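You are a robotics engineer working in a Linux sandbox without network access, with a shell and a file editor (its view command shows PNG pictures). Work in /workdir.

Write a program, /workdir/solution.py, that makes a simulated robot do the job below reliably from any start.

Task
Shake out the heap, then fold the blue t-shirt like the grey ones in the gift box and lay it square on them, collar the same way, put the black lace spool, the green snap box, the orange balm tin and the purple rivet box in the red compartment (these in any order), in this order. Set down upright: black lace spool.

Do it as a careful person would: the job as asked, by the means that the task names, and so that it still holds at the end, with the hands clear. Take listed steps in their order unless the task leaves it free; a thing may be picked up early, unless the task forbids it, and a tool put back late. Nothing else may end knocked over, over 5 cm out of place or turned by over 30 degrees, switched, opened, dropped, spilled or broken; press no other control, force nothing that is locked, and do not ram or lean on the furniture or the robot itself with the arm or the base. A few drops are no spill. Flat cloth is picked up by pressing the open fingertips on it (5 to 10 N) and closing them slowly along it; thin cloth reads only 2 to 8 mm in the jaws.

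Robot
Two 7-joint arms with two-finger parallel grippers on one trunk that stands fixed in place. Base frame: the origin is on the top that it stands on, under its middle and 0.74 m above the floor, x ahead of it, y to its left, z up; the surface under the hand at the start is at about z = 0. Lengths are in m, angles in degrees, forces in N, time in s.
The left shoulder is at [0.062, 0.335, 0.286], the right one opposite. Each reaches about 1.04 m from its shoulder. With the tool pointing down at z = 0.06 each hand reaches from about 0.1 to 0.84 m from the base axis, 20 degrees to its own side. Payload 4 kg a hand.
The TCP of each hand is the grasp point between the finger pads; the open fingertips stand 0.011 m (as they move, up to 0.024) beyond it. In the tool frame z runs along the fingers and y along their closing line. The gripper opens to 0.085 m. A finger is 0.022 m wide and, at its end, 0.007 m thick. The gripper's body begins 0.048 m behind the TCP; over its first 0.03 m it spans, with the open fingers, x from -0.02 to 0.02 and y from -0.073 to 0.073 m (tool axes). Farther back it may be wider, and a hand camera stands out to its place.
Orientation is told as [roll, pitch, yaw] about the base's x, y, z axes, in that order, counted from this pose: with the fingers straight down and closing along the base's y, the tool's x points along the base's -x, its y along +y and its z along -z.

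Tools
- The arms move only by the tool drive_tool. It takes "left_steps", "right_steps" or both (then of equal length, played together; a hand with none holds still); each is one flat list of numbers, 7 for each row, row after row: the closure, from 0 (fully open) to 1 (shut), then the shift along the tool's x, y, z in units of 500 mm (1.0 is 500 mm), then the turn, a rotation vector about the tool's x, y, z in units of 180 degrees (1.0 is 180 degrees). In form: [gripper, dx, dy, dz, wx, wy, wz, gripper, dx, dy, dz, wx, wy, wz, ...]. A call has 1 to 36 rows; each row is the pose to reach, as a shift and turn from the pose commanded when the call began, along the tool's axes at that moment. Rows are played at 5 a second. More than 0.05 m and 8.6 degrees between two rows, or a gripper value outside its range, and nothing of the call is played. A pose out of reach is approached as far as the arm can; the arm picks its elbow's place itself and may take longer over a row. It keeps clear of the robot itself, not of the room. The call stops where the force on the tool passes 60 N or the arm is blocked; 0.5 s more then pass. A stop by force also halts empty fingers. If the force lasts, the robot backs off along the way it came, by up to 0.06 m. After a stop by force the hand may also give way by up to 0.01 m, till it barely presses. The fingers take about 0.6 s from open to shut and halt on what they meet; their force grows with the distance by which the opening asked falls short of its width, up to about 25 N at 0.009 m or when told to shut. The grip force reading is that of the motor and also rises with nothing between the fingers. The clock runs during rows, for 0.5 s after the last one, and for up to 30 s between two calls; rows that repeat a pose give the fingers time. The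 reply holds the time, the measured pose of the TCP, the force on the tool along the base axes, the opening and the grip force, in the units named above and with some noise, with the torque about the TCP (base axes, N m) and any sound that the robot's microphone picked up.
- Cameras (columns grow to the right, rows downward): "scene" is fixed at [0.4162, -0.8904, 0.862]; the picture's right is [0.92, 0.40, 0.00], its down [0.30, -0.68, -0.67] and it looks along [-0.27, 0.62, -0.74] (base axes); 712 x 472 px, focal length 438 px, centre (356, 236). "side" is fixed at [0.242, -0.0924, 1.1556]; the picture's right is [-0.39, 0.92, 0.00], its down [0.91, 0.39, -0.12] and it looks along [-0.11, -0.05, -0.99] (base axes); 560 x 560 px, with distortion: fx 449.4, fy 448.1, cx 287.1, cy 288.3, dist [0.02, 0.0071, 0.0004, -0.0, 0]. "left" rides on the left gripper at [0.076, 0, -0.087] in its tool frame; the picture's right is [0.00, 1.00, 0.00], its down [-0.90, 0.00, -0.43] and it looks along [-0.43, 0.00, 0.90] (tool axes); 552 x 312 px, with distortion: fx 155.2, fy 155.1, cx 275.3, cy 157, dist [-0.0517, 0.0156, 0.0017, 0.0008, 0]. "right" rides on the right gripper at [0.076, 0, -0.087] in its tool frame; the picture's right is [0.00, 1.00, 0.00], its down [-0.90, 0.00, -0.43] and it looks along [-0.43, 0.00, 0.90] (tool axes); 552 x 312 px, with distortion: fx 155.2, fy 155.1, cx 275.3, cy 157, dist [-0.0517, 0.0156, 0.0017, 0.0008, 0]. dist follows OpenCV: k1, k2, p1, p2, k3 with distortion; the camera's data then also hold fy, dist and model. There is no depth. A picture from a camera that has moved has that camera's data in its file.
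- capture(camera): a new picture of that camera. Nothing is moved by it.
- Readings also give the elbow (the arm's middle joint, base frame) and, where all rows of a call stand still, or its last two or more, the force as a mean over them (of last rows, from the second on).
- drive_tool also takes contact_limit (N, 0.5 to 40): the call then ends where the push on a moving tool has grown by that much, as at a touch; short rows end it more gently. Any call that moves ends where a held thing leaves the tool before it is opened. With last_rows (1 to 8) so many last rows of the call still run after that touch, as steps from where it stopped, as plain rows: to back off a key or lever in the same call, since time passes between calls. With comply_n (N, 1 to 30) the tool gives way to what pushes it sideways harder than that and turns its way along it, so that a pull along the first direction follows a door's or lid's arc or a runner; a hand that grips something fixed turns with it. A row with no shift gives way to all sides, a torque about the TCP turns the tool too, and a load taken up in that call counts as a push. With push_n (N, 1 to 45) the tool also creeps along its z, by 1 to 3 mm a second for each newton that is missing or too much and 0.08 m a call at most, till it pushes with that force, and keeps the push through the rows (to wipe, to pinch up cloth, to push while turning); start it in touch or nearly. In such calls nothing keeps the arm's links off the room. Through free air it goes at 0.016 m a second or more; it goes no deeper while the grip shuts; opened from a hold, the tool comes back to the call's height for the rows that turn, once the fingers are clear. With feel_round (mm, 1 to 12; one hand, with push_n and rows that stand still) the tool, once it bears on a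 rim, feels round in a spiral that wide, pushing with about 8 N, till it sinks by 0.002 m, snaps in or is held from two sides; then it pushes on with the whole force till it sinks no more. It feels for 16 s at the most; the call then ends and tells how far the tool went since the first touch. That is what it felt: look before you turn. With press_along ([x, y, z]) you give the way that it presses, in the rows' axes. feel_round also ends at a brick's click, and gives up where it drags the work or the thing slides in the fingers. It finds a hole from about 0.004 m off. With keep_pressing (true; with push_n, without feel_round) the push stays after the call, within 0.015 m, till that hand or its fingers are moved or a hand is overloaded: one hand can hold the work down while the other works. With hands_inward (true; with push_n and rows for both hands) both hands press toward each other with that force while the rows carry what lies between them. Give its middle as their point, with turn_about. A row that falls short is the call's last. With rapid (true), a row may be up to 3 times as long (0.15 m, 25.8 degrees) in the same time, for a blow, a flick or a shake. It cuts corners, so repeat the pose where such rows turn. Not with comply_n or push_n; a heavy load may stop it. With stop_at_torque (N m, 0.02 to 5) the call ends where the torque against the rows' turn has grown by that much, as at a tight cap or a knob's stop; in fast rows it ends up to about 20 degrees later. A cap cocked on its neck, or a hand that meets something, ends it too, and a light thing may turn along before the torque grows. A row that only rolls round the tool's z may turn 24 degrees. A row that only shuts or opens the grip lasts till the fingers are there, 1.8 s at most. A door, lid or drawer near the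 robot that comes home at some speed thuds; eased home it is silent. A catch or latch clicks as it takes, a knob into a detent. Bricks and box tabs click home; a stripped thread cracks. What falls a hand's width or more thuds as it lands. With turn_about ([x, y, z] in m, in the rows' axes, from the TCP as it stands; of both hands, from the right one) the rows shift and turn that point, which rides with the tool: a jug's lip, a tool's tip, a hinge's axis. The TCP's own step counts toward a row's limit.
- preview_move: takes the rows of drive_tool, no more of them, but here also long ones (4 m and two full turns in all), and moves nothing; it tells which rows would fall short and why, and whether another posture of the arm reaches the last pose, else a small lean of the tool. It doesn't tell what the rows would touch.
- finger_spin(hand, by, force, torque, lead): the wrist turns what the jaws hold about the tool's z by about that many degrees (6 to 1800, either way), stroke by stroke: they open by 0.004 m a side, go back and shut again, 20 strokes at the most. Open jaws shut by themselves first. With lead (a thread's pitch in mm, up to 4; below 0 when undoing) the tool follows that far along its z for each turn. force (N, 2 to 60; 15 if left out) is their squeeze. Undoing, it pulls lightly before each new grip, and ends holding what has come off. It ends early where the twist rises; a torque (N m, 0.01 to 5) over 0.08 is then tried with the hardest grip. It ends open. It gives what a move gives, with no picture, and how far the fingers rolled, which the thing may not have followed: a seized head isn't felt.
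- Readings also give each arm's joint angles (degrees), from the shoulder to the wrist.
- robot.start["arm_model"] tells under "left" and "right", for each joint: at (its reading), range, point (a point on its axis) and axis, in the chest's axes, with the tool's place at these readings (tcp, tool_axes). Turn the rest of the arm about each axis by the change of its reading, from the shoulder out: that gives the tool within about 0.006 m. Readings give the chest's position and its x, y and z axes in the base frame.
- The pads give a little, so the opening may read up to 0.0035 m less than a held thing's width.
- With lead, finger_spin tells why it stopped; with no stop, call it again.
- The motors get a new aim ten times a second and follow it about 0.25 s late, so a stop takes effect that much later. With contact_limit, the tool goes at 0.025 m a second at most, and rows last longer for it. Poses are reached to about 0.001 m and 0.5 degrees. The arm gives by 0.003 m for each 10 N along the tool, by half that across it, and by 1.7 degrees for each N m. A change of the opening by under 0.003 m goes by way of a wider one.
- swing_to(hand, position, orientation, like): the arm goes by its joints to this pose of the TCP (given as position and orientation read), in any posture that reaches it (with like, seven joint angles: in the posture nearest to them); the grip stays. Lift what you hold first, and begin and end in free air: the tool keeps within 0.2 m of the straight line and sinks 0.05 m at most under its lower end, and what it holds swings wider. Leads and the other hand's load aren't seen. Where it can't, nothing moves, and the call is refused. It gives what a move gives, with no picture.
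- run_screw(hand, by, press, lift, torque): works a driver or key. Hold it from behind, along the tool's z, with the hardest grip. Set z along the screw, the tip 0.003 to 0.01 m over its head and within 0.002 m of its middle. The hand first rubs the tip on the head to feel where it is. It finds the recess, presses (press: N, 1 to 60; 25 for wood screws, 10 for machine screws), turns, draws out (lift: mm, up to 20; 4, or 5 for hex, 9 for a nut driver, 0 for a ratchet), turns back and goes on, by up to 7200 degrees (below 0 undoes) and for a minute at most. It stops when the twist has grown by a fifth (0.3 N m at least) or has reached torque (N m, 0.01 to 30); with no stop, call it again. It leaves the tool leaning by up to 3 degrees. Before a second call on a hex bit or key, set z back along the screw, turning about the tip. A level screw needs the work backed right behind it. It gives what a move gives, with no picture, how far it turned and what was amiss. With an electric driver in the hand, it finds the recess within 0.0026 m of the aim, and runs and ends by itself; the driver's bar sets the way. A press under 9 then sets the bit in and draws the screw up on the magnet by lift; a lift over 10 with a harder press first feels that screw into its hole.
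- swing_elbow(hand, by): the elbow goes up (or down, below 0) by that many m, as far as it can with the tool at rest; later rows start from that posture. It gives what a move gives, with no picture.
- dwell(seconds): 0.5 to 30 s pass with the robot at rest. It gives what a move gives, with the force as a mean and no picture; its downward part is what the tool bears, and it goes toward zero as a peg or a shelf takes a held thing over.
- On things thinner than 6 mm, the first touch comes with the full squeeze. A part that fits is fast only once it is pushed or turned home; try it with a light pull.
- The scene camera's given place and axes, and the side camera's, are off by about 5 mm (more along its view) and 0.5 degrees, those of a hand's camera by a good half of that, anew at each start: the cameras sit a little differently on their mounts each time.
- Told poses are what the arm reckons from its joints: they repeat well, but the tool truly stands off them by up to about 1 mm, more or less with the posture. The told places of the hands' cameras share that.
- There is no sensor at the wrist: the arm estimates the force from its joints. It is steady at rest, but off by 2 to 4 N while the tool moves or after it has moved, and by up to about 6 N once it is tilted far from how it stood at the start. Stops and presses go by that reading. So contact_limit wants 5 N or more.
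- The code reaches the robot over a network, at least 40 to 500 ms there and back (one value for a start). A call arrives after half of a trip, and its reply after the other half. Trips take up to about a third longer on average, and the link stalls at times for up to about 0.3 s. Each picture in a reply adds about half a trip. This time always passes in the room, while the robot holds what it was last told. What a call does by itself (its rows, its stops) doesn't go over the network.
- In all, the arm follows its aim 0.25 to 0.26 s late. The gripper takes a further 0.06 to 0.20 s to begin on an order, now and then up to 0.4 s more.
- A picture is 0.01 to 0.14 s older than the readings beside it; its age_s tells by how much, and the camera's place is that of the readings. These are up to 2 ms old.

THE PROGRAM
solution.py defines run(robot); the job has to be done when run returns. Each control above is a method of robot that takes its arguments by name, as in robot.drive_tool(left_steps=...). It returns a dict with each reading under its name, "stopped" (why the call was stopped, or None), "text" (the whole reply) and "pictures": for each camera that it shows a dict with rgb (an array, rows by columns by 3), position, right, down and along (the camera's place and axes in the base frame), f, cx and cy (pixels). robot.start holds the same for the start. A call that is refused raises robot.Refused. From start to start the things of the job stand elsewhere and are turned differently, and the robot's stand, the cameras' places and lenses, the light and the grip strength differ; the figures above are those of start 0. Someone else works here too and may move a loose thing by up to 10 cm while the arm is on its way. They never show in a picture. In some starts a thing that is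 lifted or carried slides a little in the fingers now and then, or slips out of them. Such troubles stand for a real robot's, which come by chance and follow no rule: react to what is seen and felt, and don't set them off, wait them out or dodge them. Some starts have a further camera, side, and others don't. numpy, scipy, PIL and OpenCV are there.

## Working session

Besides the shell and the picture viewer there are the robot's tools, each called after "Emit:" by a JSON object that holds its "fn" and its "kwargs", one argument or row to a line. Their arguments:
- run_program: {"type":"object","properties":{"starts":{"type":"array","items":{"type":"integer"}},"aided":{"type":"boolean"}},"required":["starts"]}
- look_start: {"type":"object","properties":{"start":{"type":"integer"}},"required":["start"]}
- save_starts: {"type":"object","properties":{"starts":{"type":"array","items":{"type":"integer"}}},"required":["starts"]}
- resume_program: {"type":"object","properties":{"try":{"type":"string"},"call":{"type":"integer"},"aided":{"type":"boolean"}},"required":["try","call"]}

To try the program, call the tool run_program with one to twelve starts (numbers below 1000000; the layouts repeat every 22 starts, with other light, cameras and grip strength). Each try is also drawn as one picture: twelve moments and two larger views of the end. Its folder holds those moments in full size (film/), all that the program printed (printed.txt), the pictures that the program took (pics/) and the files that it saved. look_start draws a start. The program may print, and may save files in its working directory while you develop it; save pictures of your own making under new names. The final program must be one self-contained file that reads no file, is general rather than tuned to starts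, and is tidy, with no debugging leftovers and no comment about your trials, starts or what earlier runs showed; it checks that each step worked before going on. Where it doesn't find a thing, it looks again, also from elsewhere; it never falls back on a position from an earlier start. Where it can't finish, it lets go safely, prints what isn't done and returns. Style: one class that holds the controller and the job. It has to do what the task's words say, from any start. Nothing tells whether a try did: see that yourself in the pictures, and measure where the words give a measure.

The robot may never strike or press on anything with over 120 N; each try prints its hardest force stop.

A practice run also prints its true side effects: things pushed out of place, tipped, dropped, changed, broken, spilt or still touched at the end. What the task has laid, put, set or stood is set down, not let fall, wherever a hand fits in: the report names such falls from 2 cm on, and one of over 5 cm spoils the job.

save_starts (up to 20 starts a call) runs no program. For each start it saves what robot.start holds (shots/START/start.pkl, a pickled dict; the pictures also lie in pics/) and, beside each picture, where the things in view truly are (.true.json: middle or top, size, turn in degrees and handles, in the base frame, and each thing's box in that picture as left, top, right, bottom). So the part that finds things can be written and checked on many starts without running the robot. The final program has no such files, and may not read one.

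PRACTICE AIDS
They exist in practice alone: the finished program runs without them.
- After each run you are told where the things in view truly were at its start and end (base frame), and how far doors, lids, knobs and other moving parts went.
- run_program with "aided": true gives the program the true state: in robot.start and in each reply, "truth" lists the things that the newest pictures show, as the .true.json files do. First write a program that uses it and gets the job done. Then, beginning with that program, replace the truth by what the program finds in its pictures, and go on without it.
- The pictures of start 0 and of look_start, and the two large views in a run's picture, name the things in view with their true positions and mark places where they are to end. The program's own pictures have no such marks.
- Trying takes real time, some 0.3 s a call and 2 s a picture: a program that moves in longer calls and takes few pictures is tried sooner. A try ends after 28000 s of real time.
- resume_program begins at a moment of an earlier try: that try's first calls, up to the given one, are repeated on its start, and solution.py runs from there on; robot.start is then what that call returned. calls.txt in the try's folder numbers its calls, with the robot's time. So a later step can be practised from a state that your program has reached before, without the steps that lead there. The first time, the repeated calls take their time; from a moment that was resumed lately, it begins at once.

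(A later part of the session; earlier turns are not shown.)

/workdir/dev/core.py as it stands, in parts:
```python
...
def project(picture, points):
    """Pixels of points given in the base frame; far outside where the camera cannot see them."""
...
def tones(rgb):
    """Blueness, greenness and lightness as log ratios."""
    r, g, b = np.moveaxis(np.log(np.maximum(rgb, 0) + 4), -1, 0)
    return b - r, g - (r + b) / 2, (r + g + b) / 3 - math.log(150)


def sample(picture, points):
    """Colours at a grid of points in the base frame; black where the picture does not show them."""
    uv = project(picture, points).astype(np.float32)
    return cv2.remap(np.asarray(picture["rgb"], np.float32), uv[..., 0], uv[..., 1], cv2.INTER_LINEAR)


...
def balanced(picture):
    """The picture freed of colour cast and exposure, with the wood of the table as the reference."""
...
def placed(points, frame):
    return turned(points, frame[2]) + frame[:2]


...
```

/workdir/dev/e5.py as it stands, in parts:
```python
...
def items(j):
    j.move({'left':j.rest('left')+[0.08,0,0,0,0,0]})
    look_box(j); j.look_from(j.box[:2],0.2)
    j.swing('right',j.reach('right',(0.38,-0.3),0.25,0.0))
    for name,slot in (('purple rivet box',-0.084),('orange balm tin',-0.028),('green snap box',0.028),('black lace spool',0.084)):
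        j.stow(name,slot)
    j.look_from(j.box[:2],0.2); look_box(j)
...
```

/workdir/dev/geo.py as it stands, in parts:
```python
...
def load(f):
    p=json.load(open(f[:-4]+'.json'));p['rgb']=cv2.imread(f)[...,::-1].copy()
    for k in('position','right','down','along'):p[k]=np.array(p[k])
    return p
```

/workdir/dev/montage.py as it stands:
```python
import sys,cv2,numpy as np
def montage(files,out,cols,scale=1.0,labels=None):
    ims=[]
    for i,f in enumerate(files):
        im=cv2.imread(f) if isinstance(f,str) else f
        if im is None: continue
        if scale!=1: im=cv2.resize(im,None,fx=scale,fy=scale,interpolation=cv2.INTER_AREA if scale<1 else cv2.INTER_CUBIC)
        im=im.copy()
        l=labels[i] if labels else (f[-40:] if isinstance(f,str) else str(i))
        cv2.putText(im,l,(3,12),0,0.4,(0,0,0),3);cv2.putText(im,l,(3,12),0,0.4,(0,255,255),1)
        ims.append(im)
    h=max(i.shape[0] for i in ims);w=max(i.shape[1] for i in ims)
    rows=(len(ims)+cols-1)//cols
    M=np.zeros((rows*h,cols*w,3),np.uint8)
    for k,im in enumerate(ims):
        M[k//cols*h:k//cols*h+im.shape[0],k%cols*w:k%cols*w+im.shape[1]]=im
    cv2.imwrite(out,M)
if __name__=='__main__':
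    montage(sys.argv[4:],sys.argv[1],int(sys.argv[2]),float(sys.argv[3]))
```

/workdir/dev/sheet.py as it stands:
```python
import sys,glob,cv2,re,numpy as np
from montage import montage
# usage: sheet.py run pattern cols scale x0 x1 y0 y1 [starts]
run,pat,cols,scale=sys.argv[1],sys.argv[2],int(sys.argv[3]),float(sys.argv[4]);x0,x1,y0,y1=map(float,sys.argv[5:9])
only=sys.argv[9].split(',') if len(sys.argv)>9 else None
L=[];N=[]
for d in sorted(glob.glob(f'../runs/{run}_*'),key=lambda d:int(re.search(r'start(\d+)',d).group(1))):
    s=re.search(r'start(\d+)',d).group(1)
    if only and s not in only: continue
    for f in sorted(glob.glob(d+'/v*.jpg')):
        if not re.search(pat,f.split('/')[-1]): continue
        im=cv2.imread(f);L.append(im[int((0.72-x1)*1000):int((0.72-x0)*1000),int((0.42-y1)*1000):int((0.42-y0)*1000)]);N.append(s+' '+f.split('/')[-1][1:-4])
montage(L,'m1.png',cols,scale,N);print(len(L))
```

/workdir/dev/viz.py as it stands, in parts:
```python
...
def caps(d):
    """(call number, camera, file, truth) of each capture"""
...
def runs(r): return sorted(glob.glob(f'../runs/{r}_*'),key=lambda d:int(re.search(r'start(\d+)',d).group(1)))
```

View /workdir/dev/m1.png

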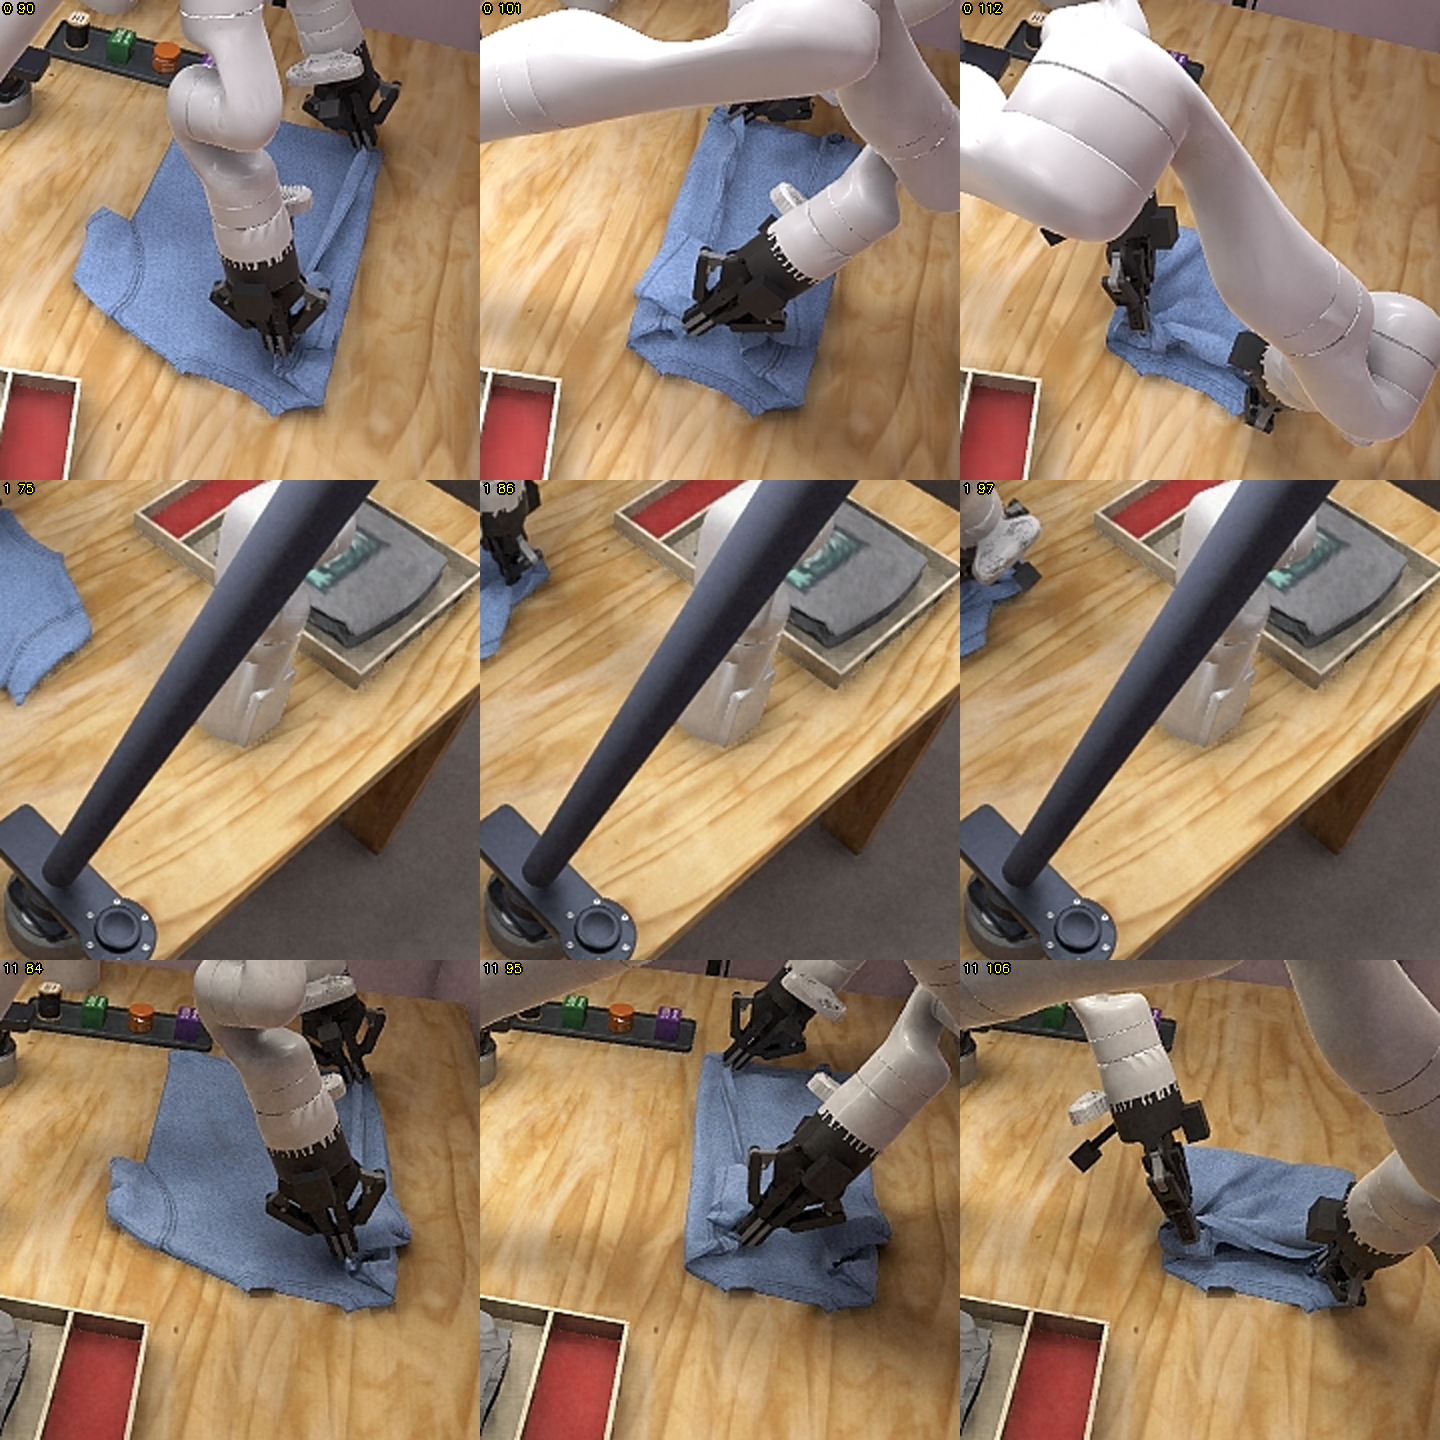

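```bash
cd /workdir/dev; python3 - <<'E'
import json,glob,pickle,numpy as np
B={}
for s in range(22):
    T={}
    for f in glob.glob(f'../shots/{s}/pics/*.true.json'):
        j=json.load(open(f))
        L=j if isinstance(j,list) else [v for v in j.values() if isinstance(v,list) and v and isinstance(v[0],dict)][0]
        for t in L: T[t['name']]=t
    if s==0:
        for k,t in T.items():
            if 'shirt' in k or 'gift' in k: print(str(t)[:420])
    c=T['red compartment'];B[s]=(c['top'][0],c['top'][1],(c['yaw']+90+90)%180-90)
pickle.dump(B,open('boxes.pkl','wb'));print({k:tuple(np.round(v,3).tolist()) for k,v in B.items()})
E
cat > t11.py <<'E'
import core as C,pickle,numpy as np,itertools
from scipy.spatial.transform import Rotation as R
B=pickle.load(open('boxes.pkl','rb'))
S=np.array([0.06,0.33,0.286])
def clear(tip,z):
    pts=tip-np.outer(np.linspace(0.02,0.334,16),z); rad=np.interp(np.linspace(0.02,0.334,16),[0.02,0.07,0.1,0.334],[0.015,0.04,0.045,0.05])
    d=np.linalg.norm(pts[:,:2]-[0.06,-0.33],axis=1)-rad-np.interp(pts[:,2],[0.15,0.24],[0.048,0.08])
    return d.min()
for s,b in B.items():
    b=np.array(b);pile=np.array([*C.placed([-0.182,0],b),b[2]]);out=[]
    for u in (-0.09,-0.06,-0.03):
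        tip=np.array([*C.placed([u,0.075],pile),0.065]);best=None;mx=(-1,)
        for al,be in itertools.product(range(0,75,5),range(0,65,5)):
            z=(R.from_euler('z',b[2],degrees=True)*R.from_euler('y',al,degrees=True)*R.from_euler('x',-be,degrees=True)).apply([0,0,-1])
            if np.linalg.norm(tip-0.334*z-S)>0.72: continue
            c=clear(tip,z);mx=max(mx,(round(c,3),al,be))
            if c>0.015 and best is None: best=(al,be)
        out.append((best,tuple(float(v) for v in mx)))
    print(s,pile.round(2),out)
E
python3 t11.py
```

```text
{'name': 'blue t-shirt', 'centre': [0.143, -0.165, 0.03], 'corners': [[0.2, -0.254, 0.012], [0.254, -0.123, 0.006], [0.081, -0.086, 0.009], [0.011, -0.147, 0.014]], 'top_z': 0.088, 'own_corners': [[0.069, -0.196, 0.002], [0.152, -0.194, 0.005], [0.186, -0.239, 0.001], [0.045, -0.128, 0.001]], 'lies_open': 0.18, 'neck': [0.235, -0.123, 0.009], 'box': [130, 0, 197, 30]}
{0: (0.273, -0.534, 14.0), 1: (0.318, -0.587, 1.0), 2: (0.294, -0.616, -18.0), 3: (0.305, -0.552, -4.0), 4: (0.307, -0.58, 3.0), 5: (0.294, -0.592, -5.0), 6: (0.311, -0.612, -14.0), 7: (0.287, -0.581, -8.0), 8: (0.283, -0.575, -6.0), 9: (0.31, -0.542, 12.0), 10: (0.312, -0.549, 14.0), 11: (0.27, -0.574, 1.0), 12: (0.319, -0.537, 12.0), 13: (0.303, -0.572, -5.0), 14: (0.271, -0.599, -13.0), 15: (0.32, -0.61, -6.0), 16: (0.311, -0.576, 6.0), 17: (0.324, -0.594, -11.0), 18: (0.275, -0.539, 5.0), 19: (0.268, -0.56, -1.0), 20: (0.311, -0.604, -14.0), 21: (0.282, -0.582, 4.0)}
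0 [ 0.1  -0.58 14.  ] [((60, 20), (0.027, 70.0, 20.0)), ((55, 20), (0.038, 70.0, 20.0)), ((45, 20), (0.049, 70.0, 20.0))]
1 [ 0.14 -0.59  1.  ] [((45, 30), (0.051, 60.0, 30.0)), ((35, 30), (0.063, 70.0, 35.0)), ((25, 30), (0.081, 65.0, 35.0))]
2 [  0.12  -0.56 -18.  ] [((35, 30), (0.028, 60.0, 40.0)), ((25, 30), (0.049, 65.0, 45.0)), ((10, 55), (0.069, 65.0, 50.0))]
3 [ 0.12 -0.54 -4.  ] [((60, 25), (0.017, 60.0, 25.0)), ((35, 20), (0.033, 55.0, 25.0)), ((25, 20), (0.051, 60.0, 30.0))]
4 [ 0.13 -0.59  3.  ] [((45, 25), (0.046, 70.0, 30.0)), ((35, 25), (0.058, 60.0, 30.0)), ((35, 30), (0.073, 55.0, 30.0))]
5 [ 0.11 -0.58 -5.  ] [((45, 30), (0.033, 55.0, 30.0)), ((40, 30), (0.048, 50.0, 30.0)), ((30, 30), (0.062, 55.0, 35.0))]
6 [  0.13  -0.57 -14.  ] [((35, 30), (0.039, 65.0, 40.0)), ((25, 30), (0.058, 70.0, 45.0)), ((10, 55), (0.078, 55.0, 45.0))]
7 [ 0.11 -0.56 -8.  ] [((45, 25), (0.018, 60.0, 30.0)), ((35, 25), (0.035, 70.0, 35.0)), ((30, 25), (0.052, 60.0, 35.0))]
8 [ 0.1  -0.56 -6.  ] [((50, 25), (0.018, 70.0, 30.0)), ((40, 25), (0.032, 60.0, 30.0)), ((30, 25), (0.048, 65.0, 35.0))]
9 [ 0.13 -0.58 12.  ] [((50, 20), (0.039, 70.0, 25.0)), ((40, 20), (0.053, 70.0, 25.0)), ((30, 20), (0.067, 70.0, 25.0))]
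10 [ 0.14 -0.59 14.  ] [((55, 25), (0.048, 70.0, 25.0)), ((45, 25), (0.061, 70.0, 25.0)), ((35, 25), (0.076, 70.0, 25.0))]
11 [ 0.09 -0.58  1.  ] [((55, 25), (0.026, 60.0, 25.0)), ((45, 25), (0.035, 70.0, 30.0)), ((40, 25), (0.049, 65.0, 30.0))]
12 [ 0.14 -0.57 12.  ] [((45, 20), (0.049, 60.0, 20.0)), ((40, 20), (0.059, 55.0, 20.0)), ((30, 20), (0.069, 70.0, 25.0))]
13 [ 0.12 -0.56 -5.  ] [((45, 25), (0.026, 50.0, 25.0)), ((35, 25), (0.043, 60.0, 30.0)), ((25, 25), (0.059, 65.0, 35.0))]
14 [  0.09  -0.56 -13.  ] [(None, (0.015, 50.0, 30.0)), ((40, 30), (0.03, 70.0, 40.0)), ((30, 30), (0.049, 60.0, 40.0))]
15 [ 0.14 -0.59 -6.  ] [((35, 30), (0.051, 55.0, 35.0)), ((25, 30), (0.068, 65.0, 40.0)), ((20, 30), (0.085, 70.0, 45.0))]
16 [ 0.13 -0.6   6.  ] [((45, 25), (0.048, 70.0, 30.0)), ((35, 25), (0.062, 65.0, 30.0)), ((30, 25), (0.077, 60.0, 30.0))]
17 [  0.15  -0.56 -11.  ] [((30, 25), (0.039, 60.0, 35.0)), ((25, 25), (0.059, 65.0, 40.0)), ((10, 55), (0.08, 70.0, 45.0))]
18 [ 0.09 -0.55  5.  ] [((60, 20), (0.019, 65.0, 20.0)), ((50, 20), (0.029, 60.0, 20.0)), ((40, 20), (0.037, 70.0, 25.0))]
19 [ 0.09 -0.56 -1.  ] [(None, (0.014, 65.0, 25.0)), ((50, 25), (0.026, 60.0, 25.0)), ((40, 25), (0.037, 70.0, 30.0))]
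20 [  0.13  -0.56 -14.  ] [((35, 30), (0.035, 55.0, 35.0)), ((25, 30), (0.052, 70.0, 45.0)), ((10, 55), (0.075, 60.0, 45.0))]
21 [ 0.1  -0.59  4.  ] [((50, 25), (0.033, 70.0, 30.0)), ((50, 30), (0.05, 70.0, 30.0)), ((35, 25), (0.062, 60.0, 30.0))]
```

```bash
cd /workdir/dev; python3 sheet.py 007 'state' 6 0.4 0.0 0.72 -0.45 0.38 4,7,17; grep -n -E 'STATE|pinched|span|STOP|length' ../runs/007_start17/log.txt | cut -c1-110 | sed -n 8,24p
```

```text
18
47:STATE 1 misfit 0.097 open 0.545 up False missing inf [0.647, -0.099, 316.175, 42.422, -0.017]
52:pinched [0.0044, 0.0032]
55:span 0.304 0.296 False
67:STATE 2 misfit 0.1 open 0.949 up True missing 0.009 [0.438, 0.067, -250.714, 352.381, 0.198]
72:pinched [0.0036, 0.0027]
75:span 0.349 0.341 False
85:STATE 3 misfit 0.094 open 1.034 up False missing 0.021 [0.466, -0.085, -13.285, 20.641, 0.205]
90:pinched [0.0, 0.004]
96:STATE 4 misfit 0.078 open 1.027 up False missing 0.018 [0.462, -0.086, -13.681, 21.06, 0.205]
101:pinched [0.0, 0.0036]
107:STATE 5 misfit 0.063 open 1.014 up False missing 0.018 [0.454, -0.087, -15.024, 21.918, 0.206]
111:#91 drive t=282.8/1652  | l [0.2551 0.1336 0.0364] [75 0 0] F[-1.2 -2.5 4.4] w0.0319 g0.1 q[53 30 11 138 -
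112:pinched [0.0319, 0.0304]
```

View /workdir/dev/m1.png

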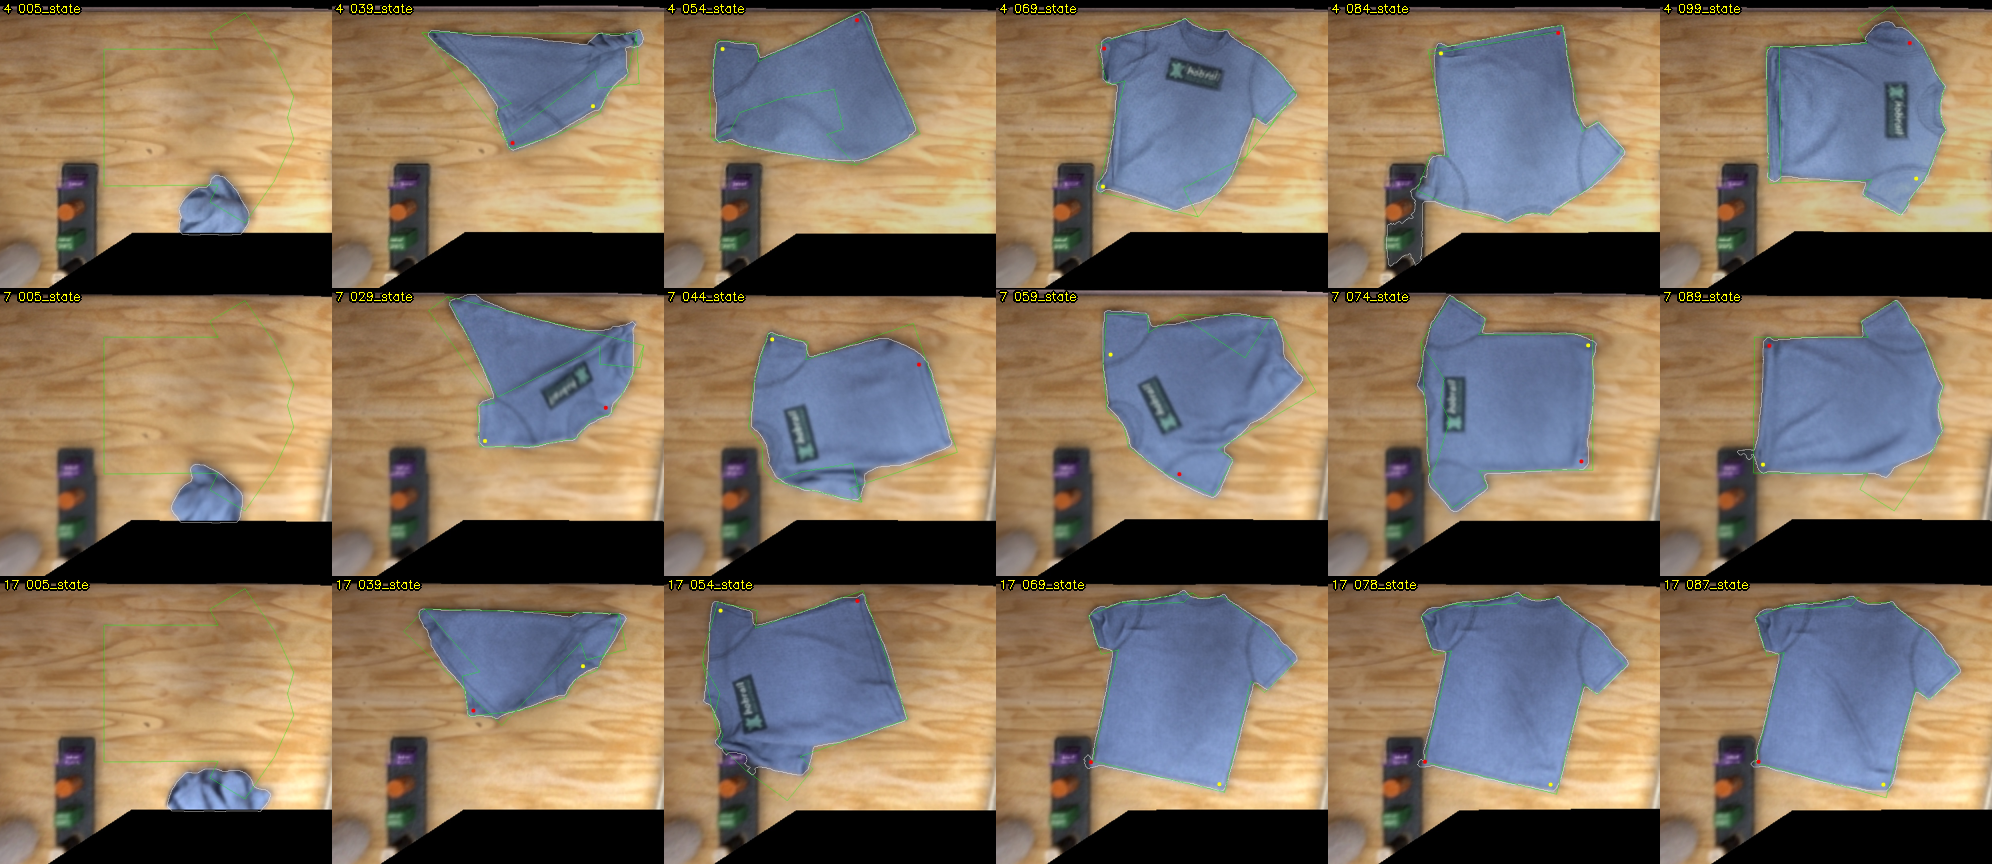

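```bash
cd /workdir/dev; cat > t12.py <<'E'
import sys,cv2,numpy as np
from viz import *
L=[];N=[]
d='../runs/007_start1'
cs=[c for c in caps(d) if c[1]=='right'][-19:]
for n,c,f,t in cs:
    L.append(cv2.imread(f)[:, 100:452]);N.append(f'{n}')
montage(L,'m1.png',5,1.1,N)
E
python3 t12.py; grep -E 'item width|STOP' ../runs/007_start1/log.txt | tail -9 | sed 's/q\[.*\] //' | cut -c1-330
```

```text
item width 0.04
#139 drive t=343.1/2016  | r [0.3198 -0.6717 0.035] [1 0 0] F[0.1 1.1 3.0] w0.04 g23.1 STOP stopped in row 1 (right hand): the force on the tool changed by as much as was asked; the commanded pose now lies on the row's line, as far along as the tool got
item width 0.039
#151 drive t=365.7/2070  | r [0.3189 -0.6158 0.034] [1 0 0] F[0.1 -0.3 2.2] w0.0387 g22.9 STOP stopped in row 1 (right hand): the force on the tool changed by as much as was asked; the commanded pose now lies on the row's line, as far along as the tool got
item width 0.0
item width 0.037
#172 drive t=405.4/2126  | r [0.3974 -0.3467 0.0876] [0 -20 0] F[-0.4 1.1 0.5] w0.0 g18.4 STOP stopped in row 21 (right hand): the held thing left the tool; the commanded pose is now the measured one
```

View /workdir/dev/m1.png

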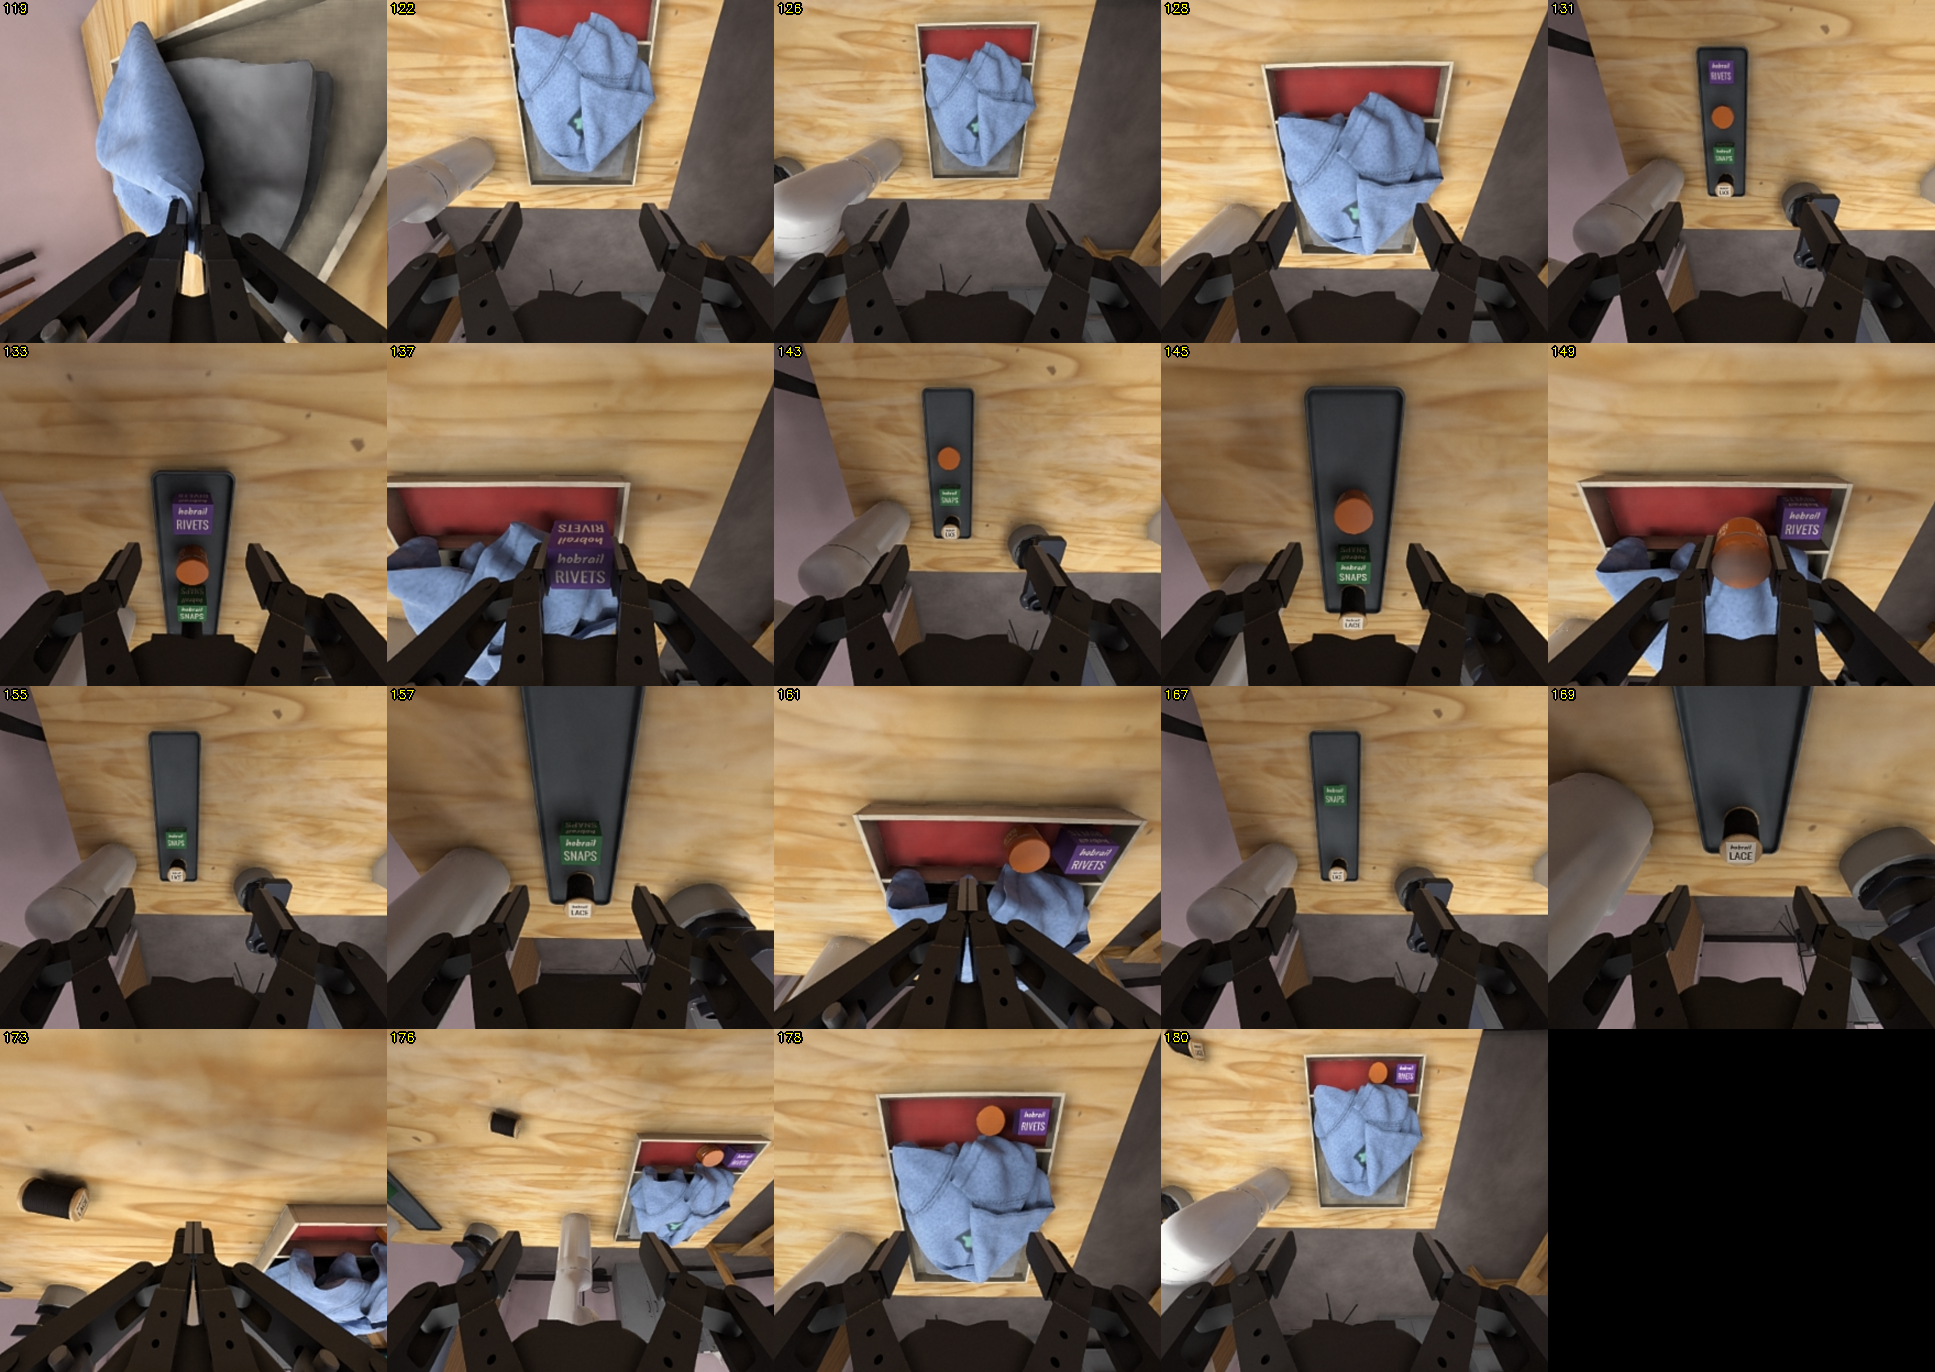

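```bash
cd /workdir/dev; cat > t13.py <<'E'
import sys,cv2,numpy as np
from viz import *
L=[];N=[]
for d in runs('007'):
    cs=[c for c in caps(d) if c[1]=='right']
    P=[(n,load(f)) for n,c,f,t in cs[-24:]]
    P=[(n,p) for n,p in P if p['position'][1]>0.1]
    for n,p in (P[0],P[-1]):
        b=C.balanced(p);u,v=C.project(p,[0.06,0.185,0.03]).astype(int);r=22 if n==P[0][0] else 44
        im=np.clip(b['rgb'][v-r:v+r,u-r:u+r],0,255)
        im=(255*(im/255)**0.6).astype(np.uint8)[...,::-1]
        L.append(cv2.resize(im,(220,220),interpolation=cv2.INTER_CUBIC));N.append(d[-2:]+f' {n}')
        def T(pts): return np.round([np.median(x) for x in C.tones(C.sample(b,np.array([pts],float)))],2).tolist()
        g=np.mgrid[-.008:.009:.002,-.008:.009:.002].reshape(2,-1).T
        print(d[-2:],n,'label',T([[0.055+x,0.185+y,0.054] for x,y in g]),'body',T([[0.073,0.185+y,0.028+x] for x,y in g]),'tray',T([[0.09+x,0.215+y/3,0.004] for x,y in g]),*( ['green',T([[0.127+x,0.185+2*y,0.04] for x,y in g]),T([[0.144,0.185+2*y,0.02+x] for x,y in g])] if n==P[0][0] else []))
montage(L,'m1.png',8,1,N)
E
python3 t13.py | tr -d ','
```

```text
t0 146 label [-0.15000000596046448 0.0 0.15000000596046448] body [-0.38999998569488525 -0.09000000357627869 -2.380000114440918] tray [0.10999999940395355 -0.009999999776482582 -0.8999999761581421] green [0.029999999329447746 0.25 -0.2199999988079071] [-0.05999999865889549 0.18000000715255737 -1.4800000190734863]
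t0 184 label [-0.10999999940395355 -0.009999999776482582 -0.009999999776482582] body [-0.3100000023841858 -0.15000000596046448 -2.359999895095825] tray [0.11999999731779099 -0.029999999329447746 -0.7200000286102295]
t1 131 label [-0.15000000596046448 -0.0 0.10000000149011612] body [-0.3700000047683716 -0.07000000029802322 -2.430000066757202] tray [0.09000000357627869 -0.009999999776482582 -0.8700000047683716] green [0.05000000074505806 0.25999999046325684 -0.2800000011920929] [-0.10999999940395355 0.23000000417232513 -1.350000023841858]
t1 169 label [-0.10000000149011612 -0.009999999776482582 0.05999999865889549] body [-0.3199999928474426 -0.10999999940395355 -2.5199999809265137] tray [0.11999999731779099 -0.029999999329447746 -0.7599999904632568]
t2 28 label [-0.12999999523162842 0.0 0.20999999344348907] body [-0.44999998807907104 -0.07000000029802322 -2.259999990463257] tray [0.10999999940395355 -0.019999999552965164 -0.8799999952316284] green [0.03999999910593033 0.25 -0.20000000298023224] [-0.10999999940395355 0.30000001192092896 -1.3600000143051147]
t2 66 label [-0.10000000149011612 -0.009999999776482582 0.10000000149011612] body [-0.3799999952316284 -0.09000000357627869 -2.4700000286102295] tray [0.11999999731779099 -0.029999999329447746 -0.7799999713897705]
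t3 132 label [-0.11999999731779099 0.019999999552965164 0.2199999988079071] body [-0.4300000071525574 -0.03999999910593033 -2.0299999713897705] tray [0.07999999821186066 0.029999999329447746 -0.8700000047683716] green [0.009999999776482582 0.25999999046325684 -0.23999999463558197] [-0.14000000059604645 0.1899999976158142 -1.4199999570846558]
t3 170 label [-0.10999999940395355 -0.009999999776482582 0.07000000029802322] body [-0.30000001192092896 -0.15000000596046448 -2.2699999809265137] tray [0.10000000149011612 -0.03999999910593033 -0.7699999809265137]
t4 119 label [-0.1899999976158142 0.019999999552965164 0.12999999523162842] body [-0.28999999165534973 -0.10000000149011612 -2.319999933242798] tray [0.03999999910593033 -0.0 -0.8199999928474426] green [-0.029999999329447746 0.27000001072883606 -0.2199999988079071] [-0.07999999821186066 0.25999999046325684 -1.5199999809265137]
t4 157 label [-0.12999999523162842 -0.0 0.009999999776482582] body [-0.25 -0.14000000059604645 -2.430000066757202] tray [0.10000000149011612 -0.019999999552965164 -0.7699999809265137]
t5 147 label [-0.14000000059604645 0.009999999776482582 0.1899999976158142] body [-0.44999998807907104 -0.05999999865889549 -2.319999933242798] tray [0.07999999821186066 -0.0 -0.8199999928474426] green [0.009999999776482582 0.23000000417232513 -0.1899999976158142] [-0.10999999940395355 0.17000000178813934 -1.2899999618530273]
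t5 185 label [-0.10999999940395355 -0.009999999776482582 0.05000000074505806] body [-0.3199999928474426 -0.12999999523162842 -2.4800000190734863] tray [0.11999999731779099 -0.029999999329447746 -0.75]
t6 28 label [-0.12999999523162842 -0.009999999776482582 0.15000000596046448] body [-0.5400000214576721 -0.05000000074505806 -2.369999885559082] tray [0.11999999731779099 -0.019999999552965164 -0.9300000071525574] green [0.03999999910593033 0.23999999463558197 -0.25999999046325684] [-0.09000000357627869 0.2800000011920929 -1.399999976158142]
t6 66 label [-0.09000000357627869 -0.009999999776482582 0.07000000029802322] body [-0.38999998569488525 -0.14000000059604645 -2.4700000286102295] tray [0.12999999523162842 -0.03999999910593033 -0.8399999737739563]
t7 109 label [-0.5299999713897705 0.07999999821186066 0.14000000059604645] body [-0.5600000023841858 0.07999999821186066 0.03999999910593033] tray [-0.5799999833106995 0.07000000029802322 0.0] green [-0.5899999737739563 0.07000000029802322 -0.019999999552965164] [-0.46000000834465027 0.05999999865889549 0.09000000357627869]
t7 147 label [-0.5899999737739563 0.07999999821186066 0.03999999910593033] body [-0.550000011920929 0.07000000029802322 -0.03999999910593033] tray [-0.5600000023841858 0.05000000074505806 -0.1899999976158142]
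11 140 label [-0.11999999731779099 -0.0 0.20000000298023224] body [-0.699999988079071 -0.029999999329447746 -2.4600000381469727] tray [0.12999999523162842 -0.009999999776482582 -0.8999999761581421] green [0.05999999865889549 0.25999999046325684 -0.25999999046325684] [-0.14000000059604645 0.20999999344348907 -1.3899999856948853]
11 178 label [-0.09000000357627869 -0.019999999552965164 -0.03999999910593033] body [-0.4000000059604645 -0.15000000596046448 -2.450000047683716] tray [0.12999999523162842 -0.05000000074505806 -0.8299999833106995]
12 28 label [-0.11999999731779099 0.0 0.2199999988079071] body [-0.44999998807907104 -0.07999999821186066 -2.259999990463257] tray [0.10999999940395355 -0.019999999552965164 -0.8600000143051147] green [0.029999999329447746 0.25 -0.27000001072883606] [-0.03999999910593033 0.36000001430511475 -1.3600000143051147]
12 66 label [-0.10000000149011612 -0.019999999552965164 0.12999999523162842] body [-0.3100000023841858 -0.11999999731779099 -2.549999952316284] tray [0.14000000059604645 -0.03999999910593033 -0.8500000238418579]
14 131 label [-0.12999999523162842 0.009999999776482582 0.1599999964237213] body [-0.27000001072883606 -0.10999999940395355 -2.4000000953674316] tray [0.10999999940395355 -0.0 -0.8500000238418579] green [0.03999999910593033 0.23999999463558197 -0.25999999046325684] [0.009999999776482582 0.27000001072883606 -1.5499999523162842]
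14 169 label [-0.10999999940395355 -0.009999999776482582 0.14000000059604645] body [-0.23999999463558197 -0.10000000149011612 -2.430000066757202] tray [0.10999999940395355 -0.019999999552965164 -0.7200000286102295]
17 101 label [-0.14000000059604645 -0.009999999776482582 0.15000000596046448] body [-0.5600000023841858 -0.029999999329447746 -2.509999990463257] tray [0.07999999821186066 -0.009999999776482582 -0.8600000143051147] green [0.019999999552965164 0.23999999463558197 -0.27000001072883606] [-0.07000000029802322 0.33000001311302185 -1.3600000143051147]
17 139 label [-0.10999999940395355 -0.009999999776482582 0.029999999329447746] body [-0.3199999928474426 -0.17000000178813934 -2.5899999141693115] tray [0.11999999731779099 -0.05000000074505806 -0.8700000047683716]
```

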